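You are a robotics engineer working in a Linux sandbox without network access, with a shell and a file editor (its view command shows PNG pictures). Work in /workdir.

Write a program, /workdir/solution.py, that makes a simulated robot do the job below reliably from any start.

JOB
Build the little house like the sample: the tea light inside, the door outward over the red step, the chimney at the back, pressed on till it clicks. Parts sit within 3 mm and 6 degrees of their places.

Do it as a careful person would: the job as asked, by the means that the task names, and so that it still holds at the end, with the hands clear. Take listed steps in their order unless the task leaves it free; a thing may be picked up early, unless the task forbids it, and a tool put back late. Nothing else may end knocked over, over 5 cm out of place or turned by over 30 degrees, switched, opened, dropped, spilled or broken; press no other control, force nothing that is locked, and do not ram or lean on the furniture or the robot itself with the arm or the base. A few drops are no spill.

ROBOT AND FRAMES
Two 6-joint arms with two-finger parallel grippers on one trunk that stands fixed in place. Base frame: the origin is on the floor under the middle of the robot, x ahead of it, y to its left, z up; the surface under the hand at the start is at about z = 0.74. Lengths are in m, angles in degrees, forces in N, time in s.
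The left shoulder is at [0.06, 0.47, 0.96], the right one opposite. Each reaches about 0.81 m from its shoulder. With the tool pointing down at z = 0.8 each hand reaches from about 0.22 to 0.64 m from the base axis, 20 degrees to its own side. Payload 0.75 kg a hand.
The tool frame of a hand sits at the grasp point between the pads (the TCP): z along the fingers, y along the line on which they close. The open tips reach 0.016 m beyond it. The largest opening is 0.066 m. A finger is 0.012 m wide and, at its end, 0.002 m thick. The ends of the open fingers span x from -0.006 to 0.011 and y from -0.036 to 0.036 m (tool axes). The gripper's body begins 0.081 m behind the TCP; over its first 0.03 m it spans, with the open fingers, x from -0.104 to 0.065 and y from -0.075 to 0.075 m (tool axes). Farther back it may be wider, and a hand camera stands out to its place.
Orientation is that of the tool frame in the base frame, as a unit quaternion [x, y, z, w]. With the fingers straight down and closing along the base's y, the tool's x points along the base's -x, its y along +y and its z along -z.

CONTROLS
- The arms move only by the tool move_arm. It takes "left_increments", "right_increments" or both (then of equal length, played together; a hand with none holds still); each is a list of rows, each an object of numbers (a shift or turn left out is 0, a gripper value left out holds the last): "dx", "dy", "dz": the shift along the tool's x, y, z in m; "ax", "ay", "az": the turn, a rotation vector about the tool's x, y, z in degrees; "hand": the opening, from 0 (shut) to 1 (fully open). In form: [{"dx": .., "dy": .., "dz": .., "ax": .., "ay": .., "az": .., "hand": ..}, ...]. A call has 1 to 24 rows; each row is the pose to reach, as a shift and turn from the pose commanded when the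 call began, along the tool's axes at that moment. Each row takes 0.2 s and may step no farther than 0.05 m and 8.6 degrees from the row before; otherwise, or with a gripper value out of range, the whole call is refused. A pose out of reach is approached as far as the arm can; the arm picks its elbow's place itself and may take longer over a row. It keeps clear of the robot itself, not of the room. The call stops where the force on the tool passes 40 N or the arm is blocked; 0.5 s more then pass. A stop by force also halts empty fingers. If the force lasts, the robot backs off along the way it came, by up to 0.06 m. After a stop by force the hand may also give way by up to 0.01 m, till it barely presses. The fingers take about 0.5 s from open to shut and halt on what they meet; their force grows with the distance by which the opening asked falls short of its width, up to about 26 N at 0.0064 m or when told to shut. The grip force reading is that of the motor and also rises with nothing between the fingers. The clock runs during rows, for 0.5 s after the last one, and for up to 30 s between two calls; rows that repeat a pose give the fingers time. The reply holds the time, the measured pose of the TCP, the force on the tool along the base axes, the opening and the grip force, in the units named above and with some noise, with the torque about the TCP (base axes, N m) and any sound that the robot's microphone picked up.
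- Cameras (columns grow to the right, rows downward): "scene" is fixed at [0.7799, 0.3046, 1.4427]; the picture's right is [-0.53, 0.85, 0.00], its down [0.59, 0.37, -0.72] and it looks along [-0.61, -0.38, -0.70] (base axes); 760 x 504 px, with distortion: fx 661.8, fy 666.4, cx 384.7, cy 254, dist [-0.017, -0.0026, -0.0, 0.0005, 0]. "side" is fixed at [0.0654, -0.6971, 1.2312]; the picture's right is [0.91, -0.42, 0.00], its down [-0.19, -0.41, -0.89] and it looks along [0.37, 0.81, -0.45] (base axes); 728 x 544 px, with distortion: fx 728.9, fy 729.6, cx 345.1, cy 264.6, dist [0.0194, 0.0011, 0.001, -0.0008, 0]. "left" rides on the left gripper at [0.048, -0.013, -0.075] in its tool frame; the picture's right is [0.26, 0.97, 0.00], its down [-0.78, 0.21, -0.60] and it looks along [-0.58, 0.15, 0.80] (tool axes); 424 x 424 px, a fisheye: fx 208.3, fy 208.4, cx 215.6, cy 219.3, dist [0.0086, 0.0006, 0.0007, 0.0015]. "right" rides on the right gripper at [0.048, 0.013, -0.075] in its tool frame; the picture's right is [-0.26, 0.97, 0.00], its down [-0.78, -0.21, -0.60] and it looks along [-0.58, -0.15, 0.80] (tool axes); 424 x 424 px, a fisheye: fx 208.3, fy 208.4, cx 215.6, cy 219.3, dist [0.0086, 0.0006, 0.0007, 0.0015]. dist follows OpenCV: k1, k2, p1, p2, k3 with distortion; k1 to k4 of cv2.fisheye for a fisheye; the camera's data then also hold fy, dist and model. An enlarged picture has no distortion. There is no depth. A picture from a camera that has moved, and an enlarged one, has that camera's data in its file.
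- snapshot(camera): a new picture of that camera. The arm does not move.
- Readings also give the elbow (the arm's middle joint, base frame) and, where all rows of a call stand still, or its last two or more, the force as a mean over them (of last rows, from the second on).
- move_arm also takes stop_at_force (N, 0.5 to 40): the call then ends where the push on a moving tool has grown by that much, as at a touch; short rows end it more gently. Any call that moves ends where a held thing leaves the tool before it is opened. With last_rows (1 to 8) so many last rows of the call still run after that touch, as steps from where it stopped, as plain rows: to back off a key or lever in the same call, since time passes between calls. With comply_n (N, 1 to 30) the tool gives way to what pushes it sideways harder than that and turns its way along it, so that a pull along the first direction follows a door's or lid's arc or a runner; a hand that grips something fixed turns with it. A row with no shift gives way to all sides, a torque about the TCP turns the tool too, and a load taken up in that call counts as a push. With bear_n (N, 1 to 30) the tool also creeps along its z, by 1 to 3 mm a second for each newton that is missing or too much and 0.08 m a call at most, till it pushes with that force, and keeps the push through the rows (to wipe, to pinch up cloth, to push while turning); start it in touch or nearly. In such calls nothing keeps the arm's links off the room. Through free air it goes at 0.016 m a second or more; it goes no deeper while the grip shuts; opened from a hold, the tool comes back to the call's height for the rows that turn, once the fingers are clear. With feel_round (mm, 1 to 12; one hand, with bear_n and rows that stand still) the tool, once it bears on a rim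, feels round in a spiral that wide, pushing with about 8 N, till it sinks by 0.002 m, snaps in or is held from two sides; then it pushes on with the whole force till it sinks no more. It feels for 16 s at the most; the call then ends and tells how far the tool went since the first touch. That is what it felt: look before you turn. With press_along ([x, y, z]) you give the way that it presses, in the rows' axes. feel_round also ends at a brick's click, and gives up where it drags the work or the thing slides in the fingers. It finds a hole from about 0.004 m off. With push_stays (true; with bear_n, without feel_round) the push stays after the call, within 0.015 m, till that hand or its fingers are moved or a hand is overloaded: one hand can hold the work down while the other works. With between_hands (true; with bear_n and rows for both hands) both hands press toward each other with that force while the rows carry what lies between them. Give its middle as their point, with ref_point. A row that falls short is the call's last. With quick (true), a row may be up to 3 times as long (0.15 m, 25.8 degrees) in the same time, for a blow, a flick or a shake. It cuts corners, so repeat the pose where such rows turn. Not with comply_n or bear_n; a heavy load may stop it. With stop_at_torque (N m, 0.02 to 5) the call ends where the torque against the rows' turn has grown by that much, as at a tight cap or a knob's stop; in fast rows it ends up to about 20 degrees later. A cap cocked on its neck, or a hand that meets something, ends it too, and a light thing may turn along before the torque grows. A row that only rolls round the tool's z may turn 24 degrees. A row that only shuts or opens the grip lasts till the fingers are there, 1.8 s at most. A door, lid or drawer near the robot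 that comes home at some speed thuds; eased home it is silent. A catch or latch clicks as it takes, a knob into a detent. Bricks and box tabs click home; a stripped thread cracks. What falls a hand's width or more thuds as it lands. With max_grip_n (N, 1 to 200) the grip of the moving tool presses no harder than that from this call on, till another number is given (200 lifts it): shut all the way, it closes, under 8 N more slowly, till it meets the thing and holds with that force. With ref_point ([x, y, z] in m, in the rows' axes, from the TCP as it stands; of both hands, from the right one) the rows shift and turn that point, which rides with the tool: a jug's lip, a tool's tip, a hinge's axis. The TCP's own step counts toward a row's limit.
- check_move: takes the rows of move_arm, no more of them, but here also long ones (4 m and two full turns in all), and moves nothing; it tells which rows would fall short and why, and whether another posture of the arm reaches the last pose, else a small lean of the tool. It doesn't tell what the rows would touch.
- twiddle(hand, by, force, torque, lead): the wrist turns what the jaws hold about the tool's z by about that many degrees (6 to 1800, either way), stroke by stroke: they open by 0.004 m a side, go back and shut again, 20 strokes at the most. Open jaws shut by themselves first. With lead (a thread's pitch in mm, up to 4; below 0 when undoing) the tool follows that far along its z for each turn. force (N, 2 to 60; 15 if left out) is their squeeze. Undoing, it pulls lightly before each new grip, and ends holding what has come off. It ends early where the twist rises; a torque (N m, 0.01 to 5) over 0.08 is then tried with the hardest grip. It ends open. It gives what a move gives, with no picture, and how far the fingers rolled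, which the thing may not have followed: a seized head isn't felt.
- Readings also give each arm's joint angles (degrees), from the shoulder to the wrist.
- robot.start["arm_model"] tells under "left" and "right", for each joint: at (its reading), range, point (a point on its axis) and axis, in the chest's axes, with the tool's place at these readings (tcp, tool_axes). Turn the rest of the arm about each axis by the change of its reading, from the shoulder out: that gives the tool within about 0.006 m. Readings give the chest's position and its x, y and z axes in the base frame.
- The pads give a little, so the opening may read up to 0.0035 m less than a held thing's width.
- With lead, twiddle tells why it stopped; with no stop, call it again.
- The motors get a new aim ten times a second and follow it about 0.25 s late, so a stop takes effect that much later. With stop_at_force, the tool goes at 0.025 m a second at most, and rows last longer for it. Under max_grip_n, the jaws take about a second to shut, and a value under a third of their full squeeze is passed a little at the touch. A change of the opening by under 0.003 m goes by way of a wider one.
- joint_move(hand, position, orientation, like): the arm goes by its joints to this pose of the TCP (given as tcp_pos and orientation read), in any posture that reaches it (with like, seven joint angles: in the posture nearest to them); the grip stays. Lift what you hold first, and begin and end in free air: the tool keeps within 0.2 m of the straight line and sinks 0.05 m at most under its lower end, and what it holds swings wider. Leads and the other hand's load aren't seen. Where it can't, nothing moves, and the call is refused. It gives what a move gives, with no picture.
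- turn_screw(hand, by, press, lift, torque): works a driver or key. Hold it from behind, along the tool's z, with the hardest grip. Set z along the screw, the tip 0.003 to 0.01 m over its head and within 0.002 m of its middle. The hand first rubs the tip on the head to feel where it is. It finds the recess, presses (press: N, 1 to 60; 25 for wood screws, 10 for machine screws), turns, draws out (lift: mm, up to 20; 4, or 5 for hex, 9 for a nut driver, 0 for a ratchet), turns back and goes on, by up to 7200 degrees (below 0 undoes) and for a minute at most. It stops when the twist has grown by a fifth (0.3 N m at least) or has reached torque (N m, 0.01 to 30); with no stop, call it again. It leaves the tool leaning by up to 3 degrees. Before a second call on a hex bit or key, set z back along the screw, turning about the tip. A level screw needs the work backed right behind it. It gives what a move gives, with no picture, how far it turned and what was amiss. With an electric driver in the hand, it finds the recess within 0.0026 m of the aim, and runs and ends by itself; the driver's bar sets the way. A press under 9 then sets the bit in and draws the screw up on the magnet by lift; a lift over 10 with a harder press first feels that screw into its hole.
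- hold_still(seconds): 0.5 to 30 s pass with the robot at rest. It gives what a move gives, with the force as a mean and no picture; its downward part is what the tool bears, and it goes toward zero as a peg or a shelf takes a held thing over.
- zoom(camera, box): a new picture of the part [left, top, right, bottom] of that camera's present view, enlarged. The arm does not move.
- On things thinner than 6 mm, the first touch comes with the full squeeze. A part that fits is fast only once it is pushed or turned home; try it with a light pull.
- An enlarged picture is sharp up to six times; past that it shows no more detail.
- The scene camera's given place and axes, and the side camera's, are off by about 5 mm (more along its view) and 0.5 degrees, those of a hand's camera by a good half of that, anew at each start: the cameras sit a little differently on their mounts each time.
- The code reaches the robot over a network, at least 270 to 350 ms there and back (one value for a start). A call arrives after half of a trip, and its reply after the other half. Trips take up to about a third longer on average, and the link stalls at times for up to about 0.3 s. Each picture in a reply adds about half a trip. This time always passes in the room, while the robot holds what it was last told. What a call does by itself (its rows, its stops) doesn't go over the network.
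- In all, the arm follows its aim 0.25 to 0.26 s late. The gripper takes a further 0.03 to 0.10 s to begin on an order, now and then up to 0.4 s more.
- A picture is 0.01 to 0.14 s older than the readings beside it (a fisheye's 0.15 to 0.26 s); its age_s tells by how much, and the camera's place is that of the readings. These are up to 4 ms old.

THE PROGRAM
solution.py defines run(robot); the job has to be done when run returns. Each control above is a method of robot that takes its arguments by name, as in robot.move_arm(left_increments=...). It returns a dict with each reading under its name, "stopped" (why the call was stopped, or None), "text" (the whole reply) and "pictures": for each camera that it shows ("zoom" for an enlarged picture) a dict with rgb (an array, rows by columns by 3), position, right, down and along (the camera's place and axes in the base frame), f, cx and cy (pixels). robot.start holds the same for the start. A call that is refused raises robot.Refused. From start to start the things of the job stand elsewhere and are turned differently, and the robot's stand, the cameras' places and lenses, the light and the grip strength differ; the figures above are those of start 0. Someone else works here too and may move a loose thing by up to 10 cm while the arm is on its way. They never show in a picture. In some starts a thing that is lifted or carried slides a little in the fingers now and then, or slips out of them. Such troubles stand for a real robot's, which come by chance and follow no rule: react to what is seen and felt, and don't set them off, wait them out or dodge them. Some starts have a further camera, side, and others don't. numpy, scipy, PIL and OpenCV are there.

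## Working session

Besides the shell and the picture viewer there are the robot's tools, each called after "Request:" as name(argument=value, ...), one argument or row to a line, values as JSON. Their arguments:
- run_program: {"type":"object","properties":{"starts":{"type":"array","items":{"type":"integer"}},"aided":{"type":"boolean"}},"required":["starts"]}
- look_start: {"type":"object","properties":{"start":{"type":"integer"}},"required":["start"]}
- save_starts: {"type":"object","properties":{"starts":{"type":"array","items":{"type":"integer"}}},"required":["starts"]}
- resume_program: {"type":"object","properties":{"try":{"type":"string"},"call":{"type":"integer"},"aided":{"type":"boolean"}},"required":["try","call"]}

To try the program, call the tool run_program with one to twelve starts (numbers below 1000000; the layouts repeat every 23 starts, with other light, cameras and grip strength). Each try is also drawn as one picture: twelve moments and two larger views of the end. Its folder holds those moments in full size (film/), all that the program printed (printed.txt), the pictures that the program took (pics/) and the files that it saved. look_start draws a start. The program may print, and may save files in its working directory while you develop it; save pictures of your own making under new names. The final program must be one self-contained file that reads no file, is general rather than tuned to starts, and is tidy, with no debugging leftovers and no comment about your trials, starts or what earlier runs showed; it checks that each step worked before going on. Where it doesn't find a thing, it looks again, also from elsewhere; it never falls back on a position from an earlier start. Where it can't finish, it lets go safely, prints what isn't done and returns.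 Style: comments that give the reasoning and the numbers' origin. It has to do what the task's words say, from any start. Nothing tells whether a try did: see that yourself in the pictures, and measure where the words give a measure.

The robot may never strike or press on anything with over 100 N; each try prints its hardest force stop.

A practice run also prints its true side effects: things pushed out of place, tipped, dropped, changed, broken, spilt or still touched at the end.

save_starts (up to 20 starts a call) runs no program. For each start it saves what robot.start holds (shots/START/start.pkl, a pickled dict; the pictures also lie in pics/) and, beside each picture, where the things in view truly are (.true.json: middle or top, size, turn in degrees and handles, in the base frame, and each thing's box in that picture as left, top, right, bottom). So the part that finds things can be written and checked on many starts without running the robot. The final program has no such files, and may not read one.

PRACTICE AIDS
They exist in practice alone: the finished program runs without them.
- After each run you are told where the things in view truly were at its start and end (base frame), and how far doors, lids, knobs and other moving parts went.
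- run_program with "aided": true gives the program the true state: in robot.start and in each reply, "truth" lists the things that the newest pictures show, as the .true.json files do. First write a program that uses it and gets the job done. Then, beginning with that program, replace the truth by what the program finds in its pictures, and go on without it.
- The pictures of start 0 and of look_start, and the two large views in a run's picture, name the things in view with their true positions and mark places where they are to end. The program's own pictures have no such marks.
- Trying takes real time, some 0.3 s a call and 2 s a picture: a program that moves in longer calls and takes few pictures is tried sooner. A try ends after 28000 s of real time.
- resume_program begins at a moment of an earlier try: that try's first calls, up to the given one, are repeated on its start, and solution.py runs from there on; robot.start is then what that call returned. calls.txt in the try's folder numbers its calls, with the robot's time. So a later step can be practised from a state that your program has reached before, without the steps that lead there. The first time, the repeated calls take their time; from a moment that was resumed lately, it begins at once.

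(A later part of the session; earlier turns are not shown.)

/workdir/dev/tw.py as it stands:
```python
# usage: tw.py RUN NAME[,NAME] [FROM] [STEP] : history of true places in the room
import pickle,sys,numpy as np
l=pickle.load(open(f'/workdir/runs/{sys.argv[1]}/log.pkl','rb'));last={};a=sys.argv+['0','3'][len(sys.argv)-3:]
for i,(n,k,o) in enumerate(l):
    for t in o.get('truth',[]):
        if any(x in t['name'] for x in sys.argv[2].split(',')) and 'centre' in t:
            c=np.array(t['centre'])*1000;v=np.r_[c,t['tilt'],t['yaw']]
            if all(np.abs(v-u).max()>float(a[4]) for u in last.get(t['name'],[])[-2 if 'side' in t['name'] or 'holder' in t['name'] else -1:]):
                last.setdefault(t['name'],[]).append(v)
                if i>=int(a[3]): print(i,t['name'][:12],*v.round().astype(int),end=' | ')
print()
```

View /workdir/dev/m.png

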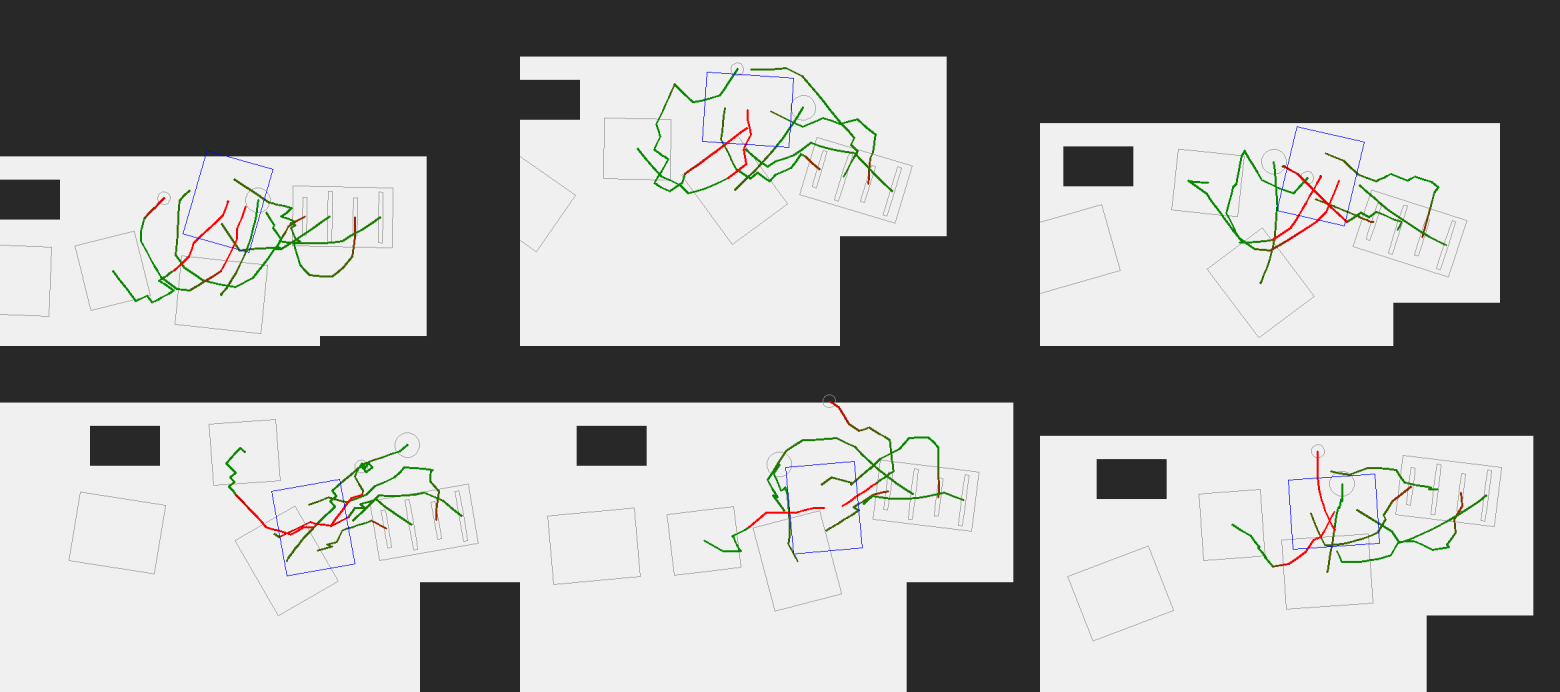

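Request:
run_program(
  starts=[51,66,70,72,73,75,76,81,82,85,88,91],
  aided=true,
)

```text
start 51: the program ran to its end; ended at 963 s after 498 calls; force stops 0; side effects: none; picture: runs/024_start51/film.png
truly, at the start (base frame, m): house base middle [0.471, -0.036, 0.754], turned 15.0 degrees; battery tea light middle [0.326, -0.063, 0.758], turned 139.0 degrees; door gable middle [0.371, 0.138, 0.801], turned -7.0 degrees; window gable middle [0.38, 0.214, 0.801], turned -7.0 degrees; side wall middle [0.376, 0.176, 0.782], turned -7.0 degrees; side wall middle [0.366, 0.101, 0.782], turned -7.0 degrees; house roof middle [0.441, -0.176, 0.777], turned -83.0 degrees; chimney middle [0.231, 0.012, 0.752], turned 12.0 degrees; finished house middle [0.449, -0.341, 0.823], turned -85.0 degrees; sample card middle [0.299, -0.315, 0.752], turned -90.0 degrees; parts holder middle [0.373, 0.157, 0.748], turned -97.0 degrees; blue rag middle [0.589, 0.216, 0.743], its own corners [[0.507, 0.286, 0.743], [0.519, 0.139, 0.743], [0.665, 0.147, 0.746], [0.654, 0.294, 0.743]], 100% lying open; staff middle [0.425, -0.537, 0.817], turned -90.0 degrees
truly, at the end (base frame, m): house base middle [0.394, -0.006, 0.754], turned 3.0 degrees; battery tea light middle [0.395, -0.006, 0.776], turned 112.0 degrees; door gable middle [0.395, -0.038, 0.811], turned 3.0 degrees; window gable middle [0.392, 0.026, 0.811], turned 3.0 degrees; side wall middle [0.359, -0.008, 0.792], turned -88.0 degrees; side wall middle [0.429, -0.004, 0.792], turned -88.0 degrees; house roof middle [0.394, -0.006, 0.856], turned 3.0 degrees; chimney middle [0.392, 0.022, 0.894], turned 135.0 degrees; sample card middle [0.299, -0.315, 0.752], turned -90.0 degrees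; finished house middle [0.449, -0.341, 0.823], turned -85.0 degrees; staff middle [0.425, -0.537, 0.817], turned -90.0 degrees; hat bobble middle [0.28, -0.55, 0.749], turned -90.0 degrees; toy drum middle [0.34, -0.55, 0.752], turned -90.0 degrees; nutcracker arm middle [0.425, -0.585, 0.78], turned -90.0 degrees; parts holder middle [0.425, -0.585, 0.754], turned -90.0 degrees; parts holder middle [0.369, 0.162, 0.748], turned -97.0 degrees
@414 Trouble: the chimney does not sit in the fingers as it did.
The house is built.

start 66: the program did not end by itself; ended at 658 s after 299 calls; force stops 0; side effects: th roof is still touched; picture: runs/024_start66/film.png
truly, at the start (base frame, m): house base middle [0.591, -0.12, 0.754], turned -96.0 degrees; battery tea light middle [0.449, -0.065, 0.758], turned 6.0 degrees; door gable middle [0.474, 0.043, 0.801], turned -1.0 degrees; window gable middle [0.475, 0.119, 0.801], turned -1.0 degrees; side wall middle [0.474, 0.081, 0.782], turned -1.0 degrees; side wall middle [0.474, 0.005, 0.782], turned -1.0 degrees; house roof middle [0.555, -0.283, 0.777], turned -166.0 degrees; chimney middle [0.446, -0.206, 0.752], turned -20.0 degrees; parts holder middle [0.474, 0.062, 0.748], turned -91.0 degrees; sample card middle [0.449, -0.415, 0.752], turned -90.0 degrees
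truly, at the end (base frame, m): house base middle [0.446, -0.118, 0.754], turned -18.0 degrees; battery tea light middle [0.446, -0.117, 0.776], turned 49.0 degrees; door gable middle [0.436, -0.148, 0.811], turned -18.0 degrees; window gable middle [0.455, -0.087, 0.811], turned -18.0 degrees; side wall middle [0.412, -0.108, 0.792], turned -108.0 degrees; side wall middle [0.479, -0.129, 0.792], turned 72.0 degrees; house roof middle [0.553, -0.284, 0.794], turned -166.0 degrees; chimney middle [0.446, -0.206, 0.752], turned -20.0 degrees; finished house middle [0.569, -0.441, 0.823], turned -92.0 degrees; sample card middle [0.449, -0.415, 0.752], turned -90.0 degrees; staff middle [0.575, -0.637, 0.817], turned -90.0 degrees; parts holder middle [0.472, 0.064, 0.748], turned -90.0 degrees; toy drum middle [0.49, -0.65, 0.752], turned -90.0 degrees; hat bobble middle [0.43, -0.65, 0.749], turned -90.0 degrees; nutcracker arm middle [0.575, -0.685, 0.78], turned -90.0 degrees; parts holder middle [0.575, -0.685, 0.754], turned -90.0 degrees

start 70: the program ran to its end; ended at 1132 s after 524 calls; force stops 0; side effects: none; picture: runs/024_start70/film.png
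truly, at the start (base frame, m): house base middle [0.433, -0.13, 0.754], turned -144.0 degrees; battery tea light middle [0.309, -0.027, 0.758], turned -67.0 degrees; door gable middle [0.414, 0.034, 0.801], turned -17.0 degrees; window gable middle [0.436, 0.107, 0.801], turned -17.0 degrees; side wall middle [0.425, 0.07, 0.782], turned -17.0 degrees; side wall middle [0.403, -0.003, 0.782], turned -17.0 degrees; house roof middle [0.372, -0.276, 0.777], turned -91.0 degrees; chimney middle [0.252, -0.127, 0.752], turned 35.0 degrees; parts holder middle [0.419, 0.052, 0.748], turned -107.0 degrees; finished house middle [0.447, -0.451, 0.823], turned -125.0 degrees; sample card middle [0.299, -0.415, 0.752], turned -90.0 degrees
truly, at the end (base frame, m): house base middle [0.378, -0.125, 0.754], turned -96.0 degrees; battery tea light middle [0.377, -0.124, 0.776], turned -71.0 degrees; door gable middle [0.346, -0.121, 0.811], turned -96.0 degrees; window gable middle [0.41, -0.128, 0.811], turned -96.0 degrees; side wall middle [0.381, -0.09, 0.792], turned -6.0 degrees; side wall middle [0.374, -0.159, 0.792], turned -6.0 degrees; house roof middle [0.378, -0.124, 0.855], turned -96.0 degrees; chimney middle [0.406, -0.127, 0.894], turned -92.0 degrees; sample card middle [0.299, -0.415, 0.752], turned -90.0 degrees; finished house middle [0.447, -0.451, 0.823], turned -125.0 degrees; staff middle [0.425, -0.637, 0.817], turned -90.0 degrees; hat bobble middle [0.28, -0.65, 0.749], turned -90.0 degrees; toy drum middle [0.34, -0.65, 0.752], turned -90.0 degrees; nutcracker arm middle [0.425, -0.685, 0.78], turned -90.0 degrees; parts holder middle [0.425, -0.685, 0.754], turned -90.0 degrees; decoupage glue lid middle [0.583, -0.652, 0.832], turned -110.0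 degrees
The house is built.

start 72: the program ran to its end; ended at 989 s after 433 calls; force stops 0; side effects: none; picture: runs/024_start72/film.png
truly, at the start (base frame, m): house base middle [0.471, -0.022, 0.754], turned 30.0 degrees; battery tea light middle [0.297, 0.159, 0.758], turned -121.0 degrees; door gable middle [0.416, 0.165, 0.801], turned 10.0 degrees; window gable middle [0.403, 0.24, 0.801], turned 10.0 degrees; side wall middle [0.41, 0.202, 0.782], turned 10.0 degrees; side wall middle [0.423, 0.127, 0.782], turned 10.0 degrees; house roof middle [0.308, -0.085, 0.777], turned -86.0 degrees; chimney middle [0.329, 0.09, 0.752], turned -14.0 degrees; parts holder middle [0.413, 0.184, 0.748], turned -80.0 degrees; blue rag middle [0.589, 0.266, 0.743], its own corners [[0.507, 0.336, 0.743], [0.519, 0.189, 0.743], [0.665, 0.197, 0.746], [0.654, 0.344, 0.743]], 100% lying open; sample card middle [0.299, -0.265, 0.752], turned -90.0 degrees; finished house middle [0.429, -0.276, 0.823], turned -99.0 degrees
truly, at the end (base frame, m): house base middle [0.447, 0.012, 0.754], turned -1.0 degrees; battery tea light middle [0.447, 0.011, 0.776], turned -60.0 degrees; door gable middle [0.446, -0.021, 0.811], turned -1.0 degrees; window gable middle [0.447, 0.044, 0.811], turned -1.0 degrees; side wall middle [0.412, 0.012, 0.792], turned -92.0 degrees; side wall middle [0.482, 0.011, 0.792], turned -91.0 degrees; house roof middle [0.447, 0.013, 0.856], turned -2.0 degrees; chimney middle [0.447, 0.041, 0.894], turned -14.0 degrees; staff middle [0.425, -0.487, 0.817], turned -90.0 degrees; hat bobble middle [0.28, -0.5, 0.749], turned -90.0 degrees; toy drum middle [0.34, -0.5, 0.752], turned -90.0 degrees; nutcracker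 arm middle [0.425, -0.535, 0.78], turned -90.0 degrees; nutcracker body middle [0.315, -0.6, 0.778], turned -100.0 degrees; finished house middle [0.429, -0.276, 0.823], turned -99.0 degrees; sample card middle [0.299, -0.265, 0.752], turned -90.0 degrees; nutcracker arm middle [0.425, -0.583, 0.78], turned -90.0 degrees
The house is built.

start 73: the program ran to its end; ended at 928 s after 444 calls; force stops 0; side effects: none; picture: runs/024_start73/film.png
truly, at the start (base frame, m): house base middle [0.47, -0.212, 0.754], turned -5.0 degrees; battery tea light middle [0.362, -0.12, 0.758], turned -97.0 degrees; door gable middle [0.301, 0.03, 0.801], turned -4.0 degrees; window gable middle [0.307, 0.106, 0.801], turned -4.0 degrees; side wall middle [0.304, 0.068, 0.782], turned -4.0 degrees; side wall middle [0.298, -0.008, 0.782], turned -4.0 degrees; house roof middle [0.323, -0.252, 0.777], turned -89.0 degrees; chimney middle [0.243, -0.204, 0.752], turned 133.0 degrees; finished house middle [0.43, -0.435, 0.823], turned -121.0 degrees; sample card middle [0.299, -0.415, 0.752], turned -90.0 degrees; parts holder middle [0.303, 0.049, 0.748], turned -94.0 degrees; staff middle [0.425, -0.637, 0.817], turned -90.0 degrees; toy drum middle [0.34, -0.65, 0.752], turned -90.0 degrees; hat bobble middle [0.28, -0.65, 0.749], turned -90.0 degrees; nutcracker arm middle [0.425, -0.685, 0.78], turned -90.0 degrees; blue rag middle [0.589, 0.116, 0.743], its own corners [[0.507, 0.186, 0.743], [0.519, 0.039, 0.743], [0.665, 0.047, 0.746], [0.654, 0.194, 0.743]], 100% lying open
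truly, at the end (base frame, m): house base middle [0.436, -0.1, 0.754], turned -5.0 degrees; battery tea light middle [0.437, -0.1, 0.776], turned -131.0 degrees; door gable middle [0.433, -0.131, 0.811], turned -6.0 degrees; window gable middle [0.44, -0.067, 0.811], turned -5.0 degrees; side wall middle [0.401, -0.096, 0.792], turned 85.0 degrees; side wall middle [0.471, -0.103, 0.792], turned 85.0 degrees; house roof middle [0.437, -0.098, 0.856], turned -5.0 degrees; chimney middle [0.439, -0.07, 0.894], turned 5.0 degrees; finished house middle [0.43, -0.435, 0.823], turned -121.0 degrees; sample card middle [0.299, -0.415, 0.752], turned -90.0 degrees; staff middle [0.425, -0.637, 0.817], turned -90.0 degrees; hat bobble middle [0.28, -0.65, 0.749], turned -90.0 degrees; toy drum middle [0.34, -0.65, 0.752], turned -90.0 degrees; nutcracker arm middle [0.425, -0.685, 0.78], turned -90.0 degrees; parts holder middle [0.425, -0.685, 0.754], turned -90.0 degrees; decoupage glue lid middle [0.583, -0.652, 0.832], turned -110.0 degrees
The house is built.

start 75: the program ran to its end; ended at 967 s after 458 calls; force stops 1, the hardest at 43 N; side effects: none; picture: runs/024_start75/film.png
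truly, at the start (base frame, m): house base middle [0.467, -0.264, 0.754], turned -115.0 degrees; battery tea light middle [0.369, -0.127, 0.758], turned -102.0 degrees; door gable middle [0.355, -0.005, 0.801], turned -7.0 degrees; window gable middle [0.365, 0.071, 0.801], turned -7.0 degrees; side wall middle [0.36, 0.033, 0.782], turned -7.0 degrees; side wall middle [0.35, -0.042, 0.782], turned -7.0 degrees; house roof middle [0.313, -0.347, 0.777], turned -93.0 degrees; chimney middle [0.293, -0.147, 0.752], turned 177.0 degrees; parts holder middle [0.358, 0.014, 0.748], turned -97.0 degrees; finished house middle [0.457, -0.504, 0.823], turned -70.0 degrees; blue rag middle [0.589, 0.066, 0.743], its own corners [[0.507, 0.136, 0.743], [0.519, -0.011, 0.743], [0.665, -0.003, 0.746], [0.654, 0.144, 0.743]], 100% lying open; sample card middle [0.299, -0.465, 0.752], turned -90.0 degrees; staff middle [0.425, -0.687, 0.817], turned -90.0 degrees; decoupage glue lid middle [0.583, -0.702, 0.832], turned -110.0 degrees
truly, at the end (base frame, m): house base middle [0.466, -0.264, 0.754], turned -115.0 degrees; battery tea light middle [0.466, -0.264, 0.776], turned 110.0 degrees; door gable middle [0.437, -0.25, 0.811], turned -114.0 degrees; window gable middle [0.495, -0.277, 0.811], turned 66.0 degrees; side wall middle [0.481, -0.232, 0.792], turned -25.0 degrees; side wall middle [0.452, -0.295, 0.792], turned -25.0 degrees; house roof middle [0.467, -0.264, 0.856], turned -115.0 degrees; chimney middle [0.492, -0.276, 0.894], turned -173.0 degrees; sample card middle [0.299, -0.465, 0.752], turned -90.0 degrees; finished house middle [0.457, -0.504, 0.823], turned -70.0 degrees; staff middle [0.425, -0.687, 0.817], turned -90.0 degrees; hat bobble middle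 [0.28, -0.7, 0.749], turned -90.0 degrees; toy drum middle [0.34, -0.7, 0.752], turned -90.0 degrees; nutcracker arm middle [0.425, -0.735, 0.78], turned -90.0 degrees
@63 Trouble: the fingers missed the tea light.
@89 Trouble: the right arm stopped in row 4 (right hand): the force on the tool passed its limit at 43 N (the readings are from after the stop); the commanded pose is now the measured one.
The house is built.

start 76: the program ran to its end; ended at 761 s after 374 calls; force stops 0; side effects: none; picture: runs/024_start76/film.png
truly, at the start (base frame, m): house base middle [0.487, -0.021, 0.754], turned -86.0 degrees; battery tea light middle [0.355, 0.001, 0.758], turned -109.0 degrees; door gable middle [0.363, 0.142, 0.801], turned -7.0 degrees; window gable middle [0.373, 0.218, 0.801], turned -7.0 degrees; side wall middle [0.368, 0.18, 0.782], turned -7.0 degrees; side wall middle [0.358, 0.105, 0.782], turned -7.0 degrees; house roof middle [0.417, -0.164, 0.777], turned -176.0 degrees; chimney middle [0.306, -0.035, 0.752], turned -2.0 degrees; parts holder middle [0.366, 0.161, 0.748], turned -97.0 degrees; sample card middle [0.349, -0.315, 0.752], turned -90.0 degrees; blue rag middle [0.639, 0.216, 0.743], its own corners [[0.557, 0.286, 0.743], [0.569, 0.139, 0.743], [0.715, 0.147, 0.746], [0.704, 0.294, 0.743]], 100% lying open
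truly, at the end (base frame, m): house base middle [0.408, -0.022, 0.754], turned -97.0 degrees; battery tea light middle [0.408, -0.022, 0.776], turned -150.0 degrees; door gable middle [0.376, -0.018, 0.811], turned -97.0 degrees; window gable middle [0.44, -0.026, 0.811], turned -97.0 degrees; side wall middle [0.412, 0.013, 0.792], turned -7.0 degrees; side wall middle [0.403, -0.057, 0.792], turned -7.0 degrees; house roof middle [0.408, -0.022, 0.856], turned -97.0 degrees; chimney middle [0.436, -0.026, 0.894], turned 80.0 degrees; staff middle [0.475, -0.537, 0.817], turned -90.0 degrees; sample card middle [0.349, -0.315, 0.752], turned -90.0 degrees; hat bobble middle [0.33, -0.55, 0.749], turned -90.0 degrees; toy drum middle [0.39, -0.55, 0.752], turned -90.0 degrees; finished house middle [0.52, -0.331, 0.823], turned -69.0 degrees; nutcracker arm middle [0.475, -0.585, 0.78], turned -90.0 degrees; nutcracker body middle [0.365, -0.65, 0.778], turned -100.0 degrees; parts holder middle [0.475, -0.585, 0.754], turned -90.0 degrees
@51 Trouble: the tea light is not where it was.
The house is built.

start 81: the program ran to its end; ended at 797 s after 376 calls; force stops 0; side effects: none; picture: runs/024_start81/film.png
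truly, at the start (base frame, m): house base middle [0.425, -0.023, 0.754], turned -33.0 degrees; battery tea light middle [0.306, -0.056, 0.758], turned -178.0 degrees; door gable middle [0.465, 0.143, 0.801], turned 13.0 degrees; window gable middle [0.449, 0.217, 0.801], turned 13.0 degrees; side wall middle [0.457, 0.18, 0.782], turned 13.0 degrees; side wall middle [0.473, 0.106, 0.782], turned 13.0 degrees; house roof middle [0.385, -0.172, 0.777], turned -85.0 degrees; chimney middle [0.298, -0.147, 0.752], turned -42.0 degrees; parts holder middle [0.461, 0.162, 0.748], turned -77.0 degrees; sample card middle [0.349, -0.315, 0.752], turned -90.0 degrees; blue rag middle [0.639, 0.216, 0.743], its own corners [[0.557, 0.286, 0.743], [0.569, 0.139, 0.743], [0.715, 0.147, 0.746], [0.704, 0.294, 0.743]], 100% lying open; finished house middle [0.464, -0.33, 0.823], turned -116.0 degrees
truly, at the end (base frame, m): house base middle [0.413, -0.011, 0.754], turned -15.0 degrees; battery tea light middle [0.413, -0.01, 0.776], turned -162.0 degrees; door gable middle [0.405, -0.042, 0.811], turned -15.0 degrees; window gable middle [0.421, 0.02, 0.811], turned -15.0 degrees; side wall middle [0.379, -0.002, 0.792], turned -105.0 degrees; side wall middle [0.447, -0.02, 0.792], turned -105.0 degrees; house roof middle [0.413, -0.011, 0.856], turned -15.0 degrees; chimney middle [0.42, 0.016, 0.894], turned -116.0 degrees; staff middle [0.475, -0.537, 0.817], turned -90.0 degrees; sample card middle [0.349, -0.315, 0.752], turned -90.0 degrees; hat bobble middle [0.33, -0.55, 0.749], turned -90.0 degrees; finished house middle [0.464, -0.33, 0.823], turned -116.0 degrees; toy drum middle [0.39, -0.55, 0.752], turned -90.0 degrees; nutcracker arm middle [0.475,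 -0.585, 0.78], turned -90.0 degrees; nutcracker body middle [0.365, -0.65, 0.778], turned -100.0 degrees; parts holder middle [0.475, -0.585, 0.754], turned -90.0 degrees
@264 Trouble: the roof is not where it was.
The house is built.

start 82: the program ran to its end; ended at 1181 s after 519 calls; force stops 0; side effects: none; picture: runs/024_start82/film.png
truly, at the start (base frame, m): house base middle [0.513, -0.042, 0.754], turned -63.0 degrees; battery tea light middle [0.368, -0.09, 0.758], turned -60.0 degrees; door gable middle [0.417, 0.126, 0.801], turned -27.0 degrees; window gable middle [0.451, 0.194, 0.801], turned -27.0 degrees; side wall middle [0.434, 0.16, 0.782], turned -27.0 degrees; side wall middle [0.4, 0.093, 0.782], turned -27.0 degrees; house roof middle [0.374, -0.194, 0.777], turned 90.0 degrees; chimney middle [0.367, 0.004, 0.752], turned -101.0 degrees; parts holder middle [0.426, 0.143, 0.748], turned -117.0 degrees; finished house middle [0.517, -0.255, 0.823], turned -114.0 degrees; sample card middle [0.349, -0.315, 0.752], turned -90.0 degrees; blue rag middle [0.639, 0.216, 0.743], its own corners [[0.557, 0.286, 0.743], [0.569, 0.139, 0.743], [0.715, 0.147, 0.746], [0.704, 0.294, 0.743]], 100% lying open
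truly, at the end (base frame, m): house base middle [0.412, -0.03, 0.754], turned -99.0 degrees; battery tea light middle [0.413, -0.03, 0.776], turned -100.0 degrees; door gable middle [0.381, -0.025, 0.811], turned -99.0 degrees; window gable middle [0.444, -0.035, 0.811], turned -99.0 degrees; side wall middle [0.418, 0.004, 0.792], turned -9.0 degrees; side wall middle [0.407, -0.065, 0.792], turned -9.0 degrees; house roof middle [0.412, -0.03, 0.855], turned -99.0 degrees; chimney middle [0.44, -0.035, 0.894], turned -82.0 degrees; staff middle [0.475, -0.537, 0.817], turned -90.0 degrees; sample card middle [0.349, -0.315, 0.752], turned -90.0 degrees; hat bobble middle [0.33, -0.55, 0.749], turned -90.0 degrees; toy drum middle [0.39, -0.55, 0.752], turned -90.0 degrees; nutcracker arm middle [0.475, -0.585, 0.78], turned -90.0 degrees; nutcracker body middle [0.365, -0.65, 0.778], turned -100.0 degrees; parts holder middle [0.475, -0.585, 0.754], turned -90.0 degrees; finished house middle [0.517, -0.255, 0.823], turned -114.0 degrees
The house is built.

start 85: the program ran to its end; ended at 741 s after 352 calls; force stops 0; side effects: none; picture: runs/024_start85/film.png
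truly, at the start (base frame, m): house base middle [0.431, -0.015, 0.754], turned -89.0 degrees; battery tea light middle [0.285, 0.006, 0.758], turned 157.0 degrees; door gable middle [0.29, 0.138, 0.801], turned 4.0 degrees; window gable middle [0.285, 0.214, 0.801], turned 4.0 degrees; side wall middle [0.288, 0.176, 0.782], turned 4.0 degrees; side wall middle [0.293, 0.1, 0.782], turned 4.0 degrees; house roof middle [0.397, -0.171, 0.777], turned -176.0 degrees; chimney middle [0.338, -0.03, 0.752], turned -110.0 degrees; parts holder middle [0.289, 0.157, 0.748], turned -86.0 degrees; blue rag middle [0.589, 0.216, 0.743], its own corners [[0.507, 0.286, 0.743], [0.519, 0.139, 0.743], [0.665, 0.147, 0.746], [0.654, 0.294, 0.743]], 100% lying open; sample card middle [0.299, -0.315, 0.752], turned -90.0 degrees; finished house middle [0.474, -0.339, 0.823], turned -83.0 degrees
truly, at the end (base frame, m): house base middle [0.431, -0.015, 0.754], turned -89.0 degrees; battery tea light middle [0.431, -0.015, 0.776], turned 35.0 degrees; door gable middle [0.399, -0.016, 0.811], turned -89.0 degrees; window gable middle [0.463, -0.015, 0.811], turned -88.0 degrees; side wall middle [0.43, 0.019, 0.792], turned 1.0 degrees; side wall middle [0.432, -0.05, 0.792], turned 1.0 degrees; house roof middle [0.43, -0.016, 0.856], turned -89.0 degrees; chimney middle [0.458, -0.015, 0.894], turned -109.0 degrees; staff middle [0.425, -0.537, 0.817], turned -90.0 degrees; sample card middle [0.299, -0.315, 0.752], turned -90.0 degrees; hat bobble middle [0.28, -0.55, 0.749], turned -90.0 degrees; toy drum middle [0.34, -0.55, 0.752], turned -90.0 degrees; finished house middle [0.474, -0.339, 0.823], turned -83.0 degrees; nutcracker arm middle [0.425, -0.585, 0.78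], turned -90.0 degrees; nutcracker body middle [0.315, -0.65, 0.778], turned -100.0 degrees; parts holder middle [0.425, -0.585, 0.754], turned -90.0 degrees
The house is built.

start 88: the program ran to its end; ended at 766 s after 364 calls; force stops 0; side effects: none; picture: runs/024_start88/film.png
truly, at the start (base frame, m): house base middle [0.475, -0.066, 0.754], turned -74.0 degrees; battery tea light middle [0.304, 0.021, 0.758], turned -55.0 degrees; door gable middle [0.345, 0.147, 0.801], turned 4.0 degrees; window gable middle [0.339, 0.223, 0.801], turned 4.0 degrees; side wall middle [0.342, 0.185, 0.782], turned 4.0 degrees; side wall middle [0.347, 0.11, 0.782], turned 4.0 degrees; house roof middle [0.293, -0.142, 0.777], turned -27.0 degrees; chimney middle [0.304, -0.039, 0.752], turned 87.0 degrees; parts holder middle [0.343, 0.166, 0.748], turned -86.0 degrees; finished house middle [0.421, -0.333, 0.823], turned -89.0 degrees; sample card middle [0.299, -0.315, 0.752], turned -90.0 degrees; blue rag middle [0.589, 0.216, 0.743], its own corners [[0.507, 0.286, 0.743], [0.519, 0.139, 0.743], [0.665, 0.147, 0.746], [0.654, 0.294, 0.743]], 100% lying open
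truly, at the end (base frame, m): house base middle [0.383, 0.005, 0.754], turned -85.0 degrees; battery tea light middle [0.384, 0.004, 0.776], turned -48.0 degrees; door gable middle [0.351, 0.002, 0.811], turned -85.0 degrees; window gable middle [0.415, 0.008, 0.811], turned -86.0 degrees; side wall middle [0.38, 0.04, 0.792], turned 5.0 degrees; side wall middle [0.386, -0.03, 0.792], turned 5.0 degrees; house roof middle [0.384, 0.005, 0.856], turned -85.0 degrees; chimney middle [0.412, 0.007, 0.894], turned 35.0 degrees; staff middle [0.425, -0.537, 0.817], turned -90.0 degrees; finished house middle [0.421, -0.333, 0.823], turned -89.0 degrees; sample card middle [0.299, -0.315, 0.752], turned -90.0 degrees; hat bobble middle [0.28, -0.55, 0.749], turned -90.0 degrees; toy drum middle [0.34, -0.55, 0.752], turned -90.0 degrees; nutcracker arm middle [0.425, -0.585, 0.78], turned -90.0 degrees; nutcracker body middle [0.315, -0.65, 0.778], turned -100.0 degrees; parts holder middle [0.425, -0.585, 0.754], turned -90.0 degrees
The house is built.

start 91: the program ran to its end; ended at 878 s after 403 calls; force stops 0; side effects: none; picture: runs/024_start91/film.png
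truly, at the start (base frame, m): house base middle [0.453, -0.095, 0.754], turned 4.0 degrees; battery tea light middle [0.312, -0.146, 0.758], turned -77.0 degrees; door gable middle [0.386, 0.04, 0.801], turned -11.0 degrees; window gable middle [0.4, 0.114, 0.801], turned -11.0 degrees; side wall middle [0.393, 0.077, 0.782], turned -11.0 degrees; side wall middle [0.378, 0.003, 0.782], turned -11.0 degrees; house roof middle [0.466, -0.25, 0.777], turned -37.0 degrees; chimney middle [0.371, -0.274, 0.752], turned 162.0 degrees; parts holder middle [0.389, 0.059, 0.748], turned -101.0 degrees; finished house middle [0.515, -0.416, 0.823], turned -123.0 degrees; sample card middle [0.349, -0.415, 0.752], turned -90.0 degrees; staff middle [0.475, -0.637, 0.817], turned -90.0 degrees
truly, at the end (base frame, m): house base middle [0.427, -0.101, 0.754], turned -7.0 degrees; battery tea light middle [0.427, -0.101, 0.776], turned -115.0 degrees; door gable middle [0.423, -0.134, 0.811], turned -7.0 degrees; window gable middle [0.431, -0.069, 0.811], turned -8.0 degrees; side wall middle [0.393, -0.097, 0.792], turned -97.0 degrees; side wall middle [0.462, -0.106, 0.792], turned 83.0 degrees; house roof middle [0.427, -0.102, 0.856], turned -7.0 degrees; chimney middle [0.431, -0.074, 0.894], turned -173.0 degrees; sample card middle [0.349, -0.415, 0.752], turned -90.0 degrees; finished house middle [0.515, -0.416, 0.823], turned -123.0 degrees; staff middle [0.475, -0.637, 0.817], turned -90.0 degrees; hat bobble middle [0.33, -0.65, 0.749], turned -90.0 degrees; toy drum middle [0.39, -0.65, 0.752], turned -90.0 degrees; nutcracker arm middle [0.475, -0.685, 0.78], turned -90.0 degrees; nutcracker body middle [0.365, -0.75, 0.778], turned -100.0 degrees; parts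 holder middle [0.475, -0.685, 0.754], turned -90.0 degrees
The house is built.
```

```bash
cd /workdir; tail -c 1500 runs/024_start66/printed.txt; ls runs/024_start66; tail -3 runs/024_start66/calls.txt | cut -c1-300; cat dev/tr.sh; sh dev/tr.sh 024_start66 290 300 | cut -c1-220
```

```text
calls.txt
film
film.png
o007.jpg
o016.jpg
o017.jpg
o018.jpg
o019.jpg
o020.jpg
o021.jpg
o022.jpg
o023.jpg
o032.jpg
o036.jpg
o038.jpg
o040.jpg
o041.jpg
o042.jpg
o045.jpg
o047.jpg
o049.jpg
o050.jpg
o051.jpg
o052.jpg
o053.jpg
o056.jpg
o057.jpg
o058.jpg
o061.jpg
o062.jpg
o065.jpg
o072.jpg
o073.jpg
o074.jpg
o076.jpg
o077.jpg
o078.jpg
o079.jpg
o083.jpg
o084.jpg
o085.jpg
o092.jpg
o093.jpg
o094.jpg
o095.jpg
o098.jpg
o099.jpg
o102.jpg
o113.jpg
o114.jpg
o117.jpg
o118.jpg
o123.jpg
o130.jpg
o131.jpg
o132.jpg
o134.jpg
o135.jpg
o136.jpg
o137.jpg
o140.jpg
o141.jpg
o142.jpg
o149.jpg
o150.jpg
o151.jpg
o152.jpg
o156.jpg
o157.jpg
o162.jpg
o168.jpg
o169.jpg
o170.jpg
o173.jpg
o174.jpg
o175.jpg
o176.jpg
o182.jpg
o183.jpg
o184.jpg
o192.jpg
o193.jpg
o194.jpg
o195.jpg
o199.jpg
o200.jpg
o203.jpg
o211.jpg
o212.jpg
o213.jpg
o216.jpg
o217.jpg
o218.jpg
o219.jpg
o222.jpg
o223.jpg
o224.jpg
o232.jpg
o233.jpg
o234.jpg
o235.jpg
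o239.jpg
o240.jpg
o243.jpg
o248.jpg
o249.jpg
o250.jpg
o252.jpg
o253.jpg
o254.jpg
o255.jpg
o258.jpg
o259.jpg
o260.jpg
o267.jpg
o268.jpg
o269.jpg
o270.jpg
o271.jpg
o272.jpg
o277.jpg
o278.jpg
o280.jpg
o281.jpg
o284.jpg
o285.jpg
o290.jpg
o297.jpg
o298.jpg
o299.jpg
pics
printed.txt
solution.py
trace.txt
297 656.1 s zoom
298 656.7 s zoom
299 657.4 s zoom
# usage: tr.sh RUN FROM TO [grep -v pattern]
awk -v a=$2 -v b=$3 '$1+0>=a && $1+0<=b' /workdir/runs/$1/trace.txt | sed 's/  */ /g; s/\[ /[/g; s/ \]/]/g; s/-0\. /0 /g; s/\([0-9]\)\. /\1 /g;s/\([0-9]\)\.\]/\1]/g' | grep -v -E "${4:-^$}" | cut -c1-200
 290 634 see right roof 0.86/323 [0.1 0.3 -0.6 0 0 0.1] 
 292 639 glide [-1.4 -0.2 -1.1] push 0 w 25.5 z 64.5
 293 643 glide [1.3 -0.3 0.7] push 0 w 25.5 z 64.5
 294 648 glide [-0.3 -0.3 1] push 0 w 25.5 z 52.5
 296 656 glide [-2.5 -1.5 -3.3] push 0 w 13.6 z 19.0
 297 656 see right roof 0.77/308 [0 0.1 -0.6 0 0.1 -0] 
 298 656 see scene roof 0.79/305 [-0.4 -0.5 1 -0.1 0.1 0] 
 299 656 see side roof 0.78/297 [-0.4 -0.3 0 0 0 -0.1] 
 299 656 DELIVER right P(base [447 -121 818])
 299 656 PUT right P(base [447 -121 818])
```

```bash
cd /workdir && sh dev/tr.sh 024_start75 45 110 | cut -c1-200; python3 dev/tw.py 024_start75 "tea" 40 1 | head -30
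```

```text
 46 82 see right* sample+ 0.23/575 [-0.5 2.3 1.3 0.3 -0.1 0.1] MISS holder,base,tea light,chimney
 47 82 see right tea light 0.06/143 [-0.8 0.2 0.3 0 0 0] MISS tea light
 48 82 see scene tea light 0.92/149 [0.1 0.3 0.2 0 0 -0] 
 49 82 see side tea light 0.81/167 [-0.4 -0.8 0.4 0 0 0.1] 
 51 90 glide [1.5 0.8 -0.5] push 0 w 52.0 z 28.8
 52 94 glide [-0.8 1 -0.7] push 0 w 52.0 z 28.8
 53 94 see right tea light 0.07/157 [0.2 0 -0.2 0 0 0.1] MISS tea light
 54 94 see scene tea light 0.69/90 [0.2 0.3 0.2 0 0 0] 
 55 94 see side tea light 0.76/73 [0 -0.1 0 0 0 -0.1] 
 56 99 glide [2.2 2.8 4.5] push 0 w 52.2 z 20.8
 57 103 glide [2.2 2 4.6] push 0 w 51.9 z 20.8
 58 106 glide [2.1 1.4 4.6] push 0 w 52.0 z 20.8
 59 110 glide [2.3 1.7 4.5] push 0 w 52.0 z 20.8
 60 115 glide [7 4.4 16] push 0 w 52.0 z 8.8
 61 118 glide [7.6 5.1 16.2] push 0 w 52.0 z 8.8
 62 122 glide [8.6 6.2 16] push 0 w 51.8 z 8.8
 63 123 TROUBLE the fingers missed the tea light
 63 123 RECOVER
 65 130 glide [2.7 -1.6 -3.6] push 0 w 38.9 z 28.8
 67 131 see scene* sample 0.85/443 | holder+ 0.96/460 | base 0.94/402 | tea light 1.00/51 | roof 0.85/121 | chimney 0.81/24 
 67 131 PICK right tea light G(lean 0 hd -120 tip [0 0 9] w37)
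 67 131 TAKE right tea light G(lean 0 hd -120 tip [0 0 9] w37)
 70 136 see right* sample+ 0.17/546 [-0.3 2.9 0.1 0.2 0 0.3] MISS holder,base,tea light,chimney
 71 136 see right tea light 0.29/160 [-8.9 1.2 2.1 -0.1 0.2 -0] MISS tea light
 72 136 see scene tea light 0.91/151 [5.7 1.6 0.8 0 -0.1 -0.2] 
 73 136 see side tea light 0.84/104 [0.9 0.6 0.3 0 0 -0.1] 
 75 145 glide [-0.6 -2 -3.7] push 0 w 51.8 z 28.8
 76 148 glide [-0.5 -2.2 -3.6] push 0 w 51.9 z 28.8
 77 152 glide [-1.2 -1.7 -3.8] push 0 w 51.9 z 28.8
 78 155 glide [-1.6 -1.3 -3.8] push 0 w 51.8 z 28.8
 79 155 see right tea light 0.07/169 [0 0.3 0.1 0 0 0] MISS tea light
 80 155 see scene tea light 0.69/86 [-1.1 -3.2 -2 -0.1 0.1 0] 
 81 155 see side tea light 0.26/41 [-0.5 0.1 -0.4 0 0 0] MISS tea light
 83 162 glide [1.9 1.6 4] push 0 w 51.9 z 20.8
 84 166 glide [2.5 2.1 3.9] push 0 w 51.9 z 20.8
 85 169 glide [2.9 1.4 3.8] push 0 w 52.0 z 20.8
 86 172 glide [3 1.3 3.6] push 0 w 52.0 z 20.8
 87 178 glide [-4.7 -6.9 0.2] push 0 w 51.5 z 8.8
 88 181 glide [-4.7 -7 0.1] push 0 w 51.5 z 8.8
 89 181 !! move_arm {'stopped': 'stopped in row 4 (right hand): the force on the tool passed its limit at 43 N (the readings are from after the stop); the commanded pose is now the measured one', 'sto
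 89 182 TROUBLE the right arm stopped in row 4 (right hand): the force on the tool passed its limit at 43 N (the readings are from after the stop); the commanded pose is now the measured one
 89 182 RECOVER
 90 182 !! move_arm {'stops so far': '1, the hardest at 43 N'}
 91 184 !! move_arm {'stops so far': '1, the hardest at 43 N'}
 91 189 glide [-0.5 -1.6 -2.2] push 0 w 59.4 z 29.0
 92 189 !! move_arm {'stops so far': '1, the hardest at 43 N'}
 93 191 !! move_arm {'stops so far': '1, the hardest at 43 N'}
 93 194 glide [0 0.3 -0.8] push 0 w 59.4 z 69.0
 94 194 !! move_arm {'stops so far': '1, the hardest at 43 N'}
 94 198 glide [0 0.3 -0.6] push 0 w 59.4 z 69.0
 95 198 see scene* sample 0.85/442 | holder+ 0.96/460 | base 0.93/401 | tea light 0.21/54 | roof 0.82/104 | chimney 0.94/30 MISS tea light
 95 198 INSPECT tea light tea light
 96 198 see scene tea light 0.06/151 [0.2 -0.7 -0.1 0 0 -0] MISS tea light
 97 198 see side tea light 0.08/160 [-0.8 0.1 -0.2 0 0 0] MISS tea light
 98 198 !! move_arm {'stops so far': '1, the hardest at 43 N'}
 99 202 !! move_arm {'stops so far': '1, the hardest at 43 N'}
 100 204 see right* sample+ 0.83/701 [7.2 7.1 5.7 0.1 -0.7 -0.7] MISS chimney
 101 204 see right tea light 0.08/144 [-0.3 -0.2 0.1 0 0 -0.1] MISS tea light
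 102 204 !! move_arm {'stops so far': '1, the hardest at 43 N'}
 103 209 see right* sample+ 0.85/608 [-6.1 3.2 1.2 0.5 1.1 -0.4] MISS tea light
 104 209 see right tea light 0.06/164 [-0.2 0.1 -0.1 0 0 0] MISS tea light
 104 209 FIND tea light
 105 209 !! move_arm {'stops so far': '1, the hardest at 43 N'}
56 battery tea  371 -126 758 1 -102 | 60 battery tea  376 -124 759 4 -102 | 61 battery tea  376 -123 758 2 -102 | 63 battery tea  376 -121 758 2 -102 | 65 battery tea  366 -126 758 1 -102 | 66 battery tea  363 -129 758 0 -102 | 74 battery tea  366 -127 758 2 -103 | 75 battery tea  368 -124 758 1 -102 | 82 battery tea  370 -120 758 1 -102 | 83 battery tea  371 -118 758 2 -102 | 85 battery tea  372 -119 759 6 -102 | 86 battery tea  372 -119 760 10 -103 | 87 battery tea  376 -108 758 0 133 | 128 battery tea  372 -106 758 0 133 | 129 battery tea  372 -106 777 0 132 | 133 battery tea  471 -267 800 0 110 | 138 battery tea  468 -264 787 0 110 | 143 battery tea  466 -264 780 0 110 | 145 battery tea  467 -264 777 1 110 | 
```

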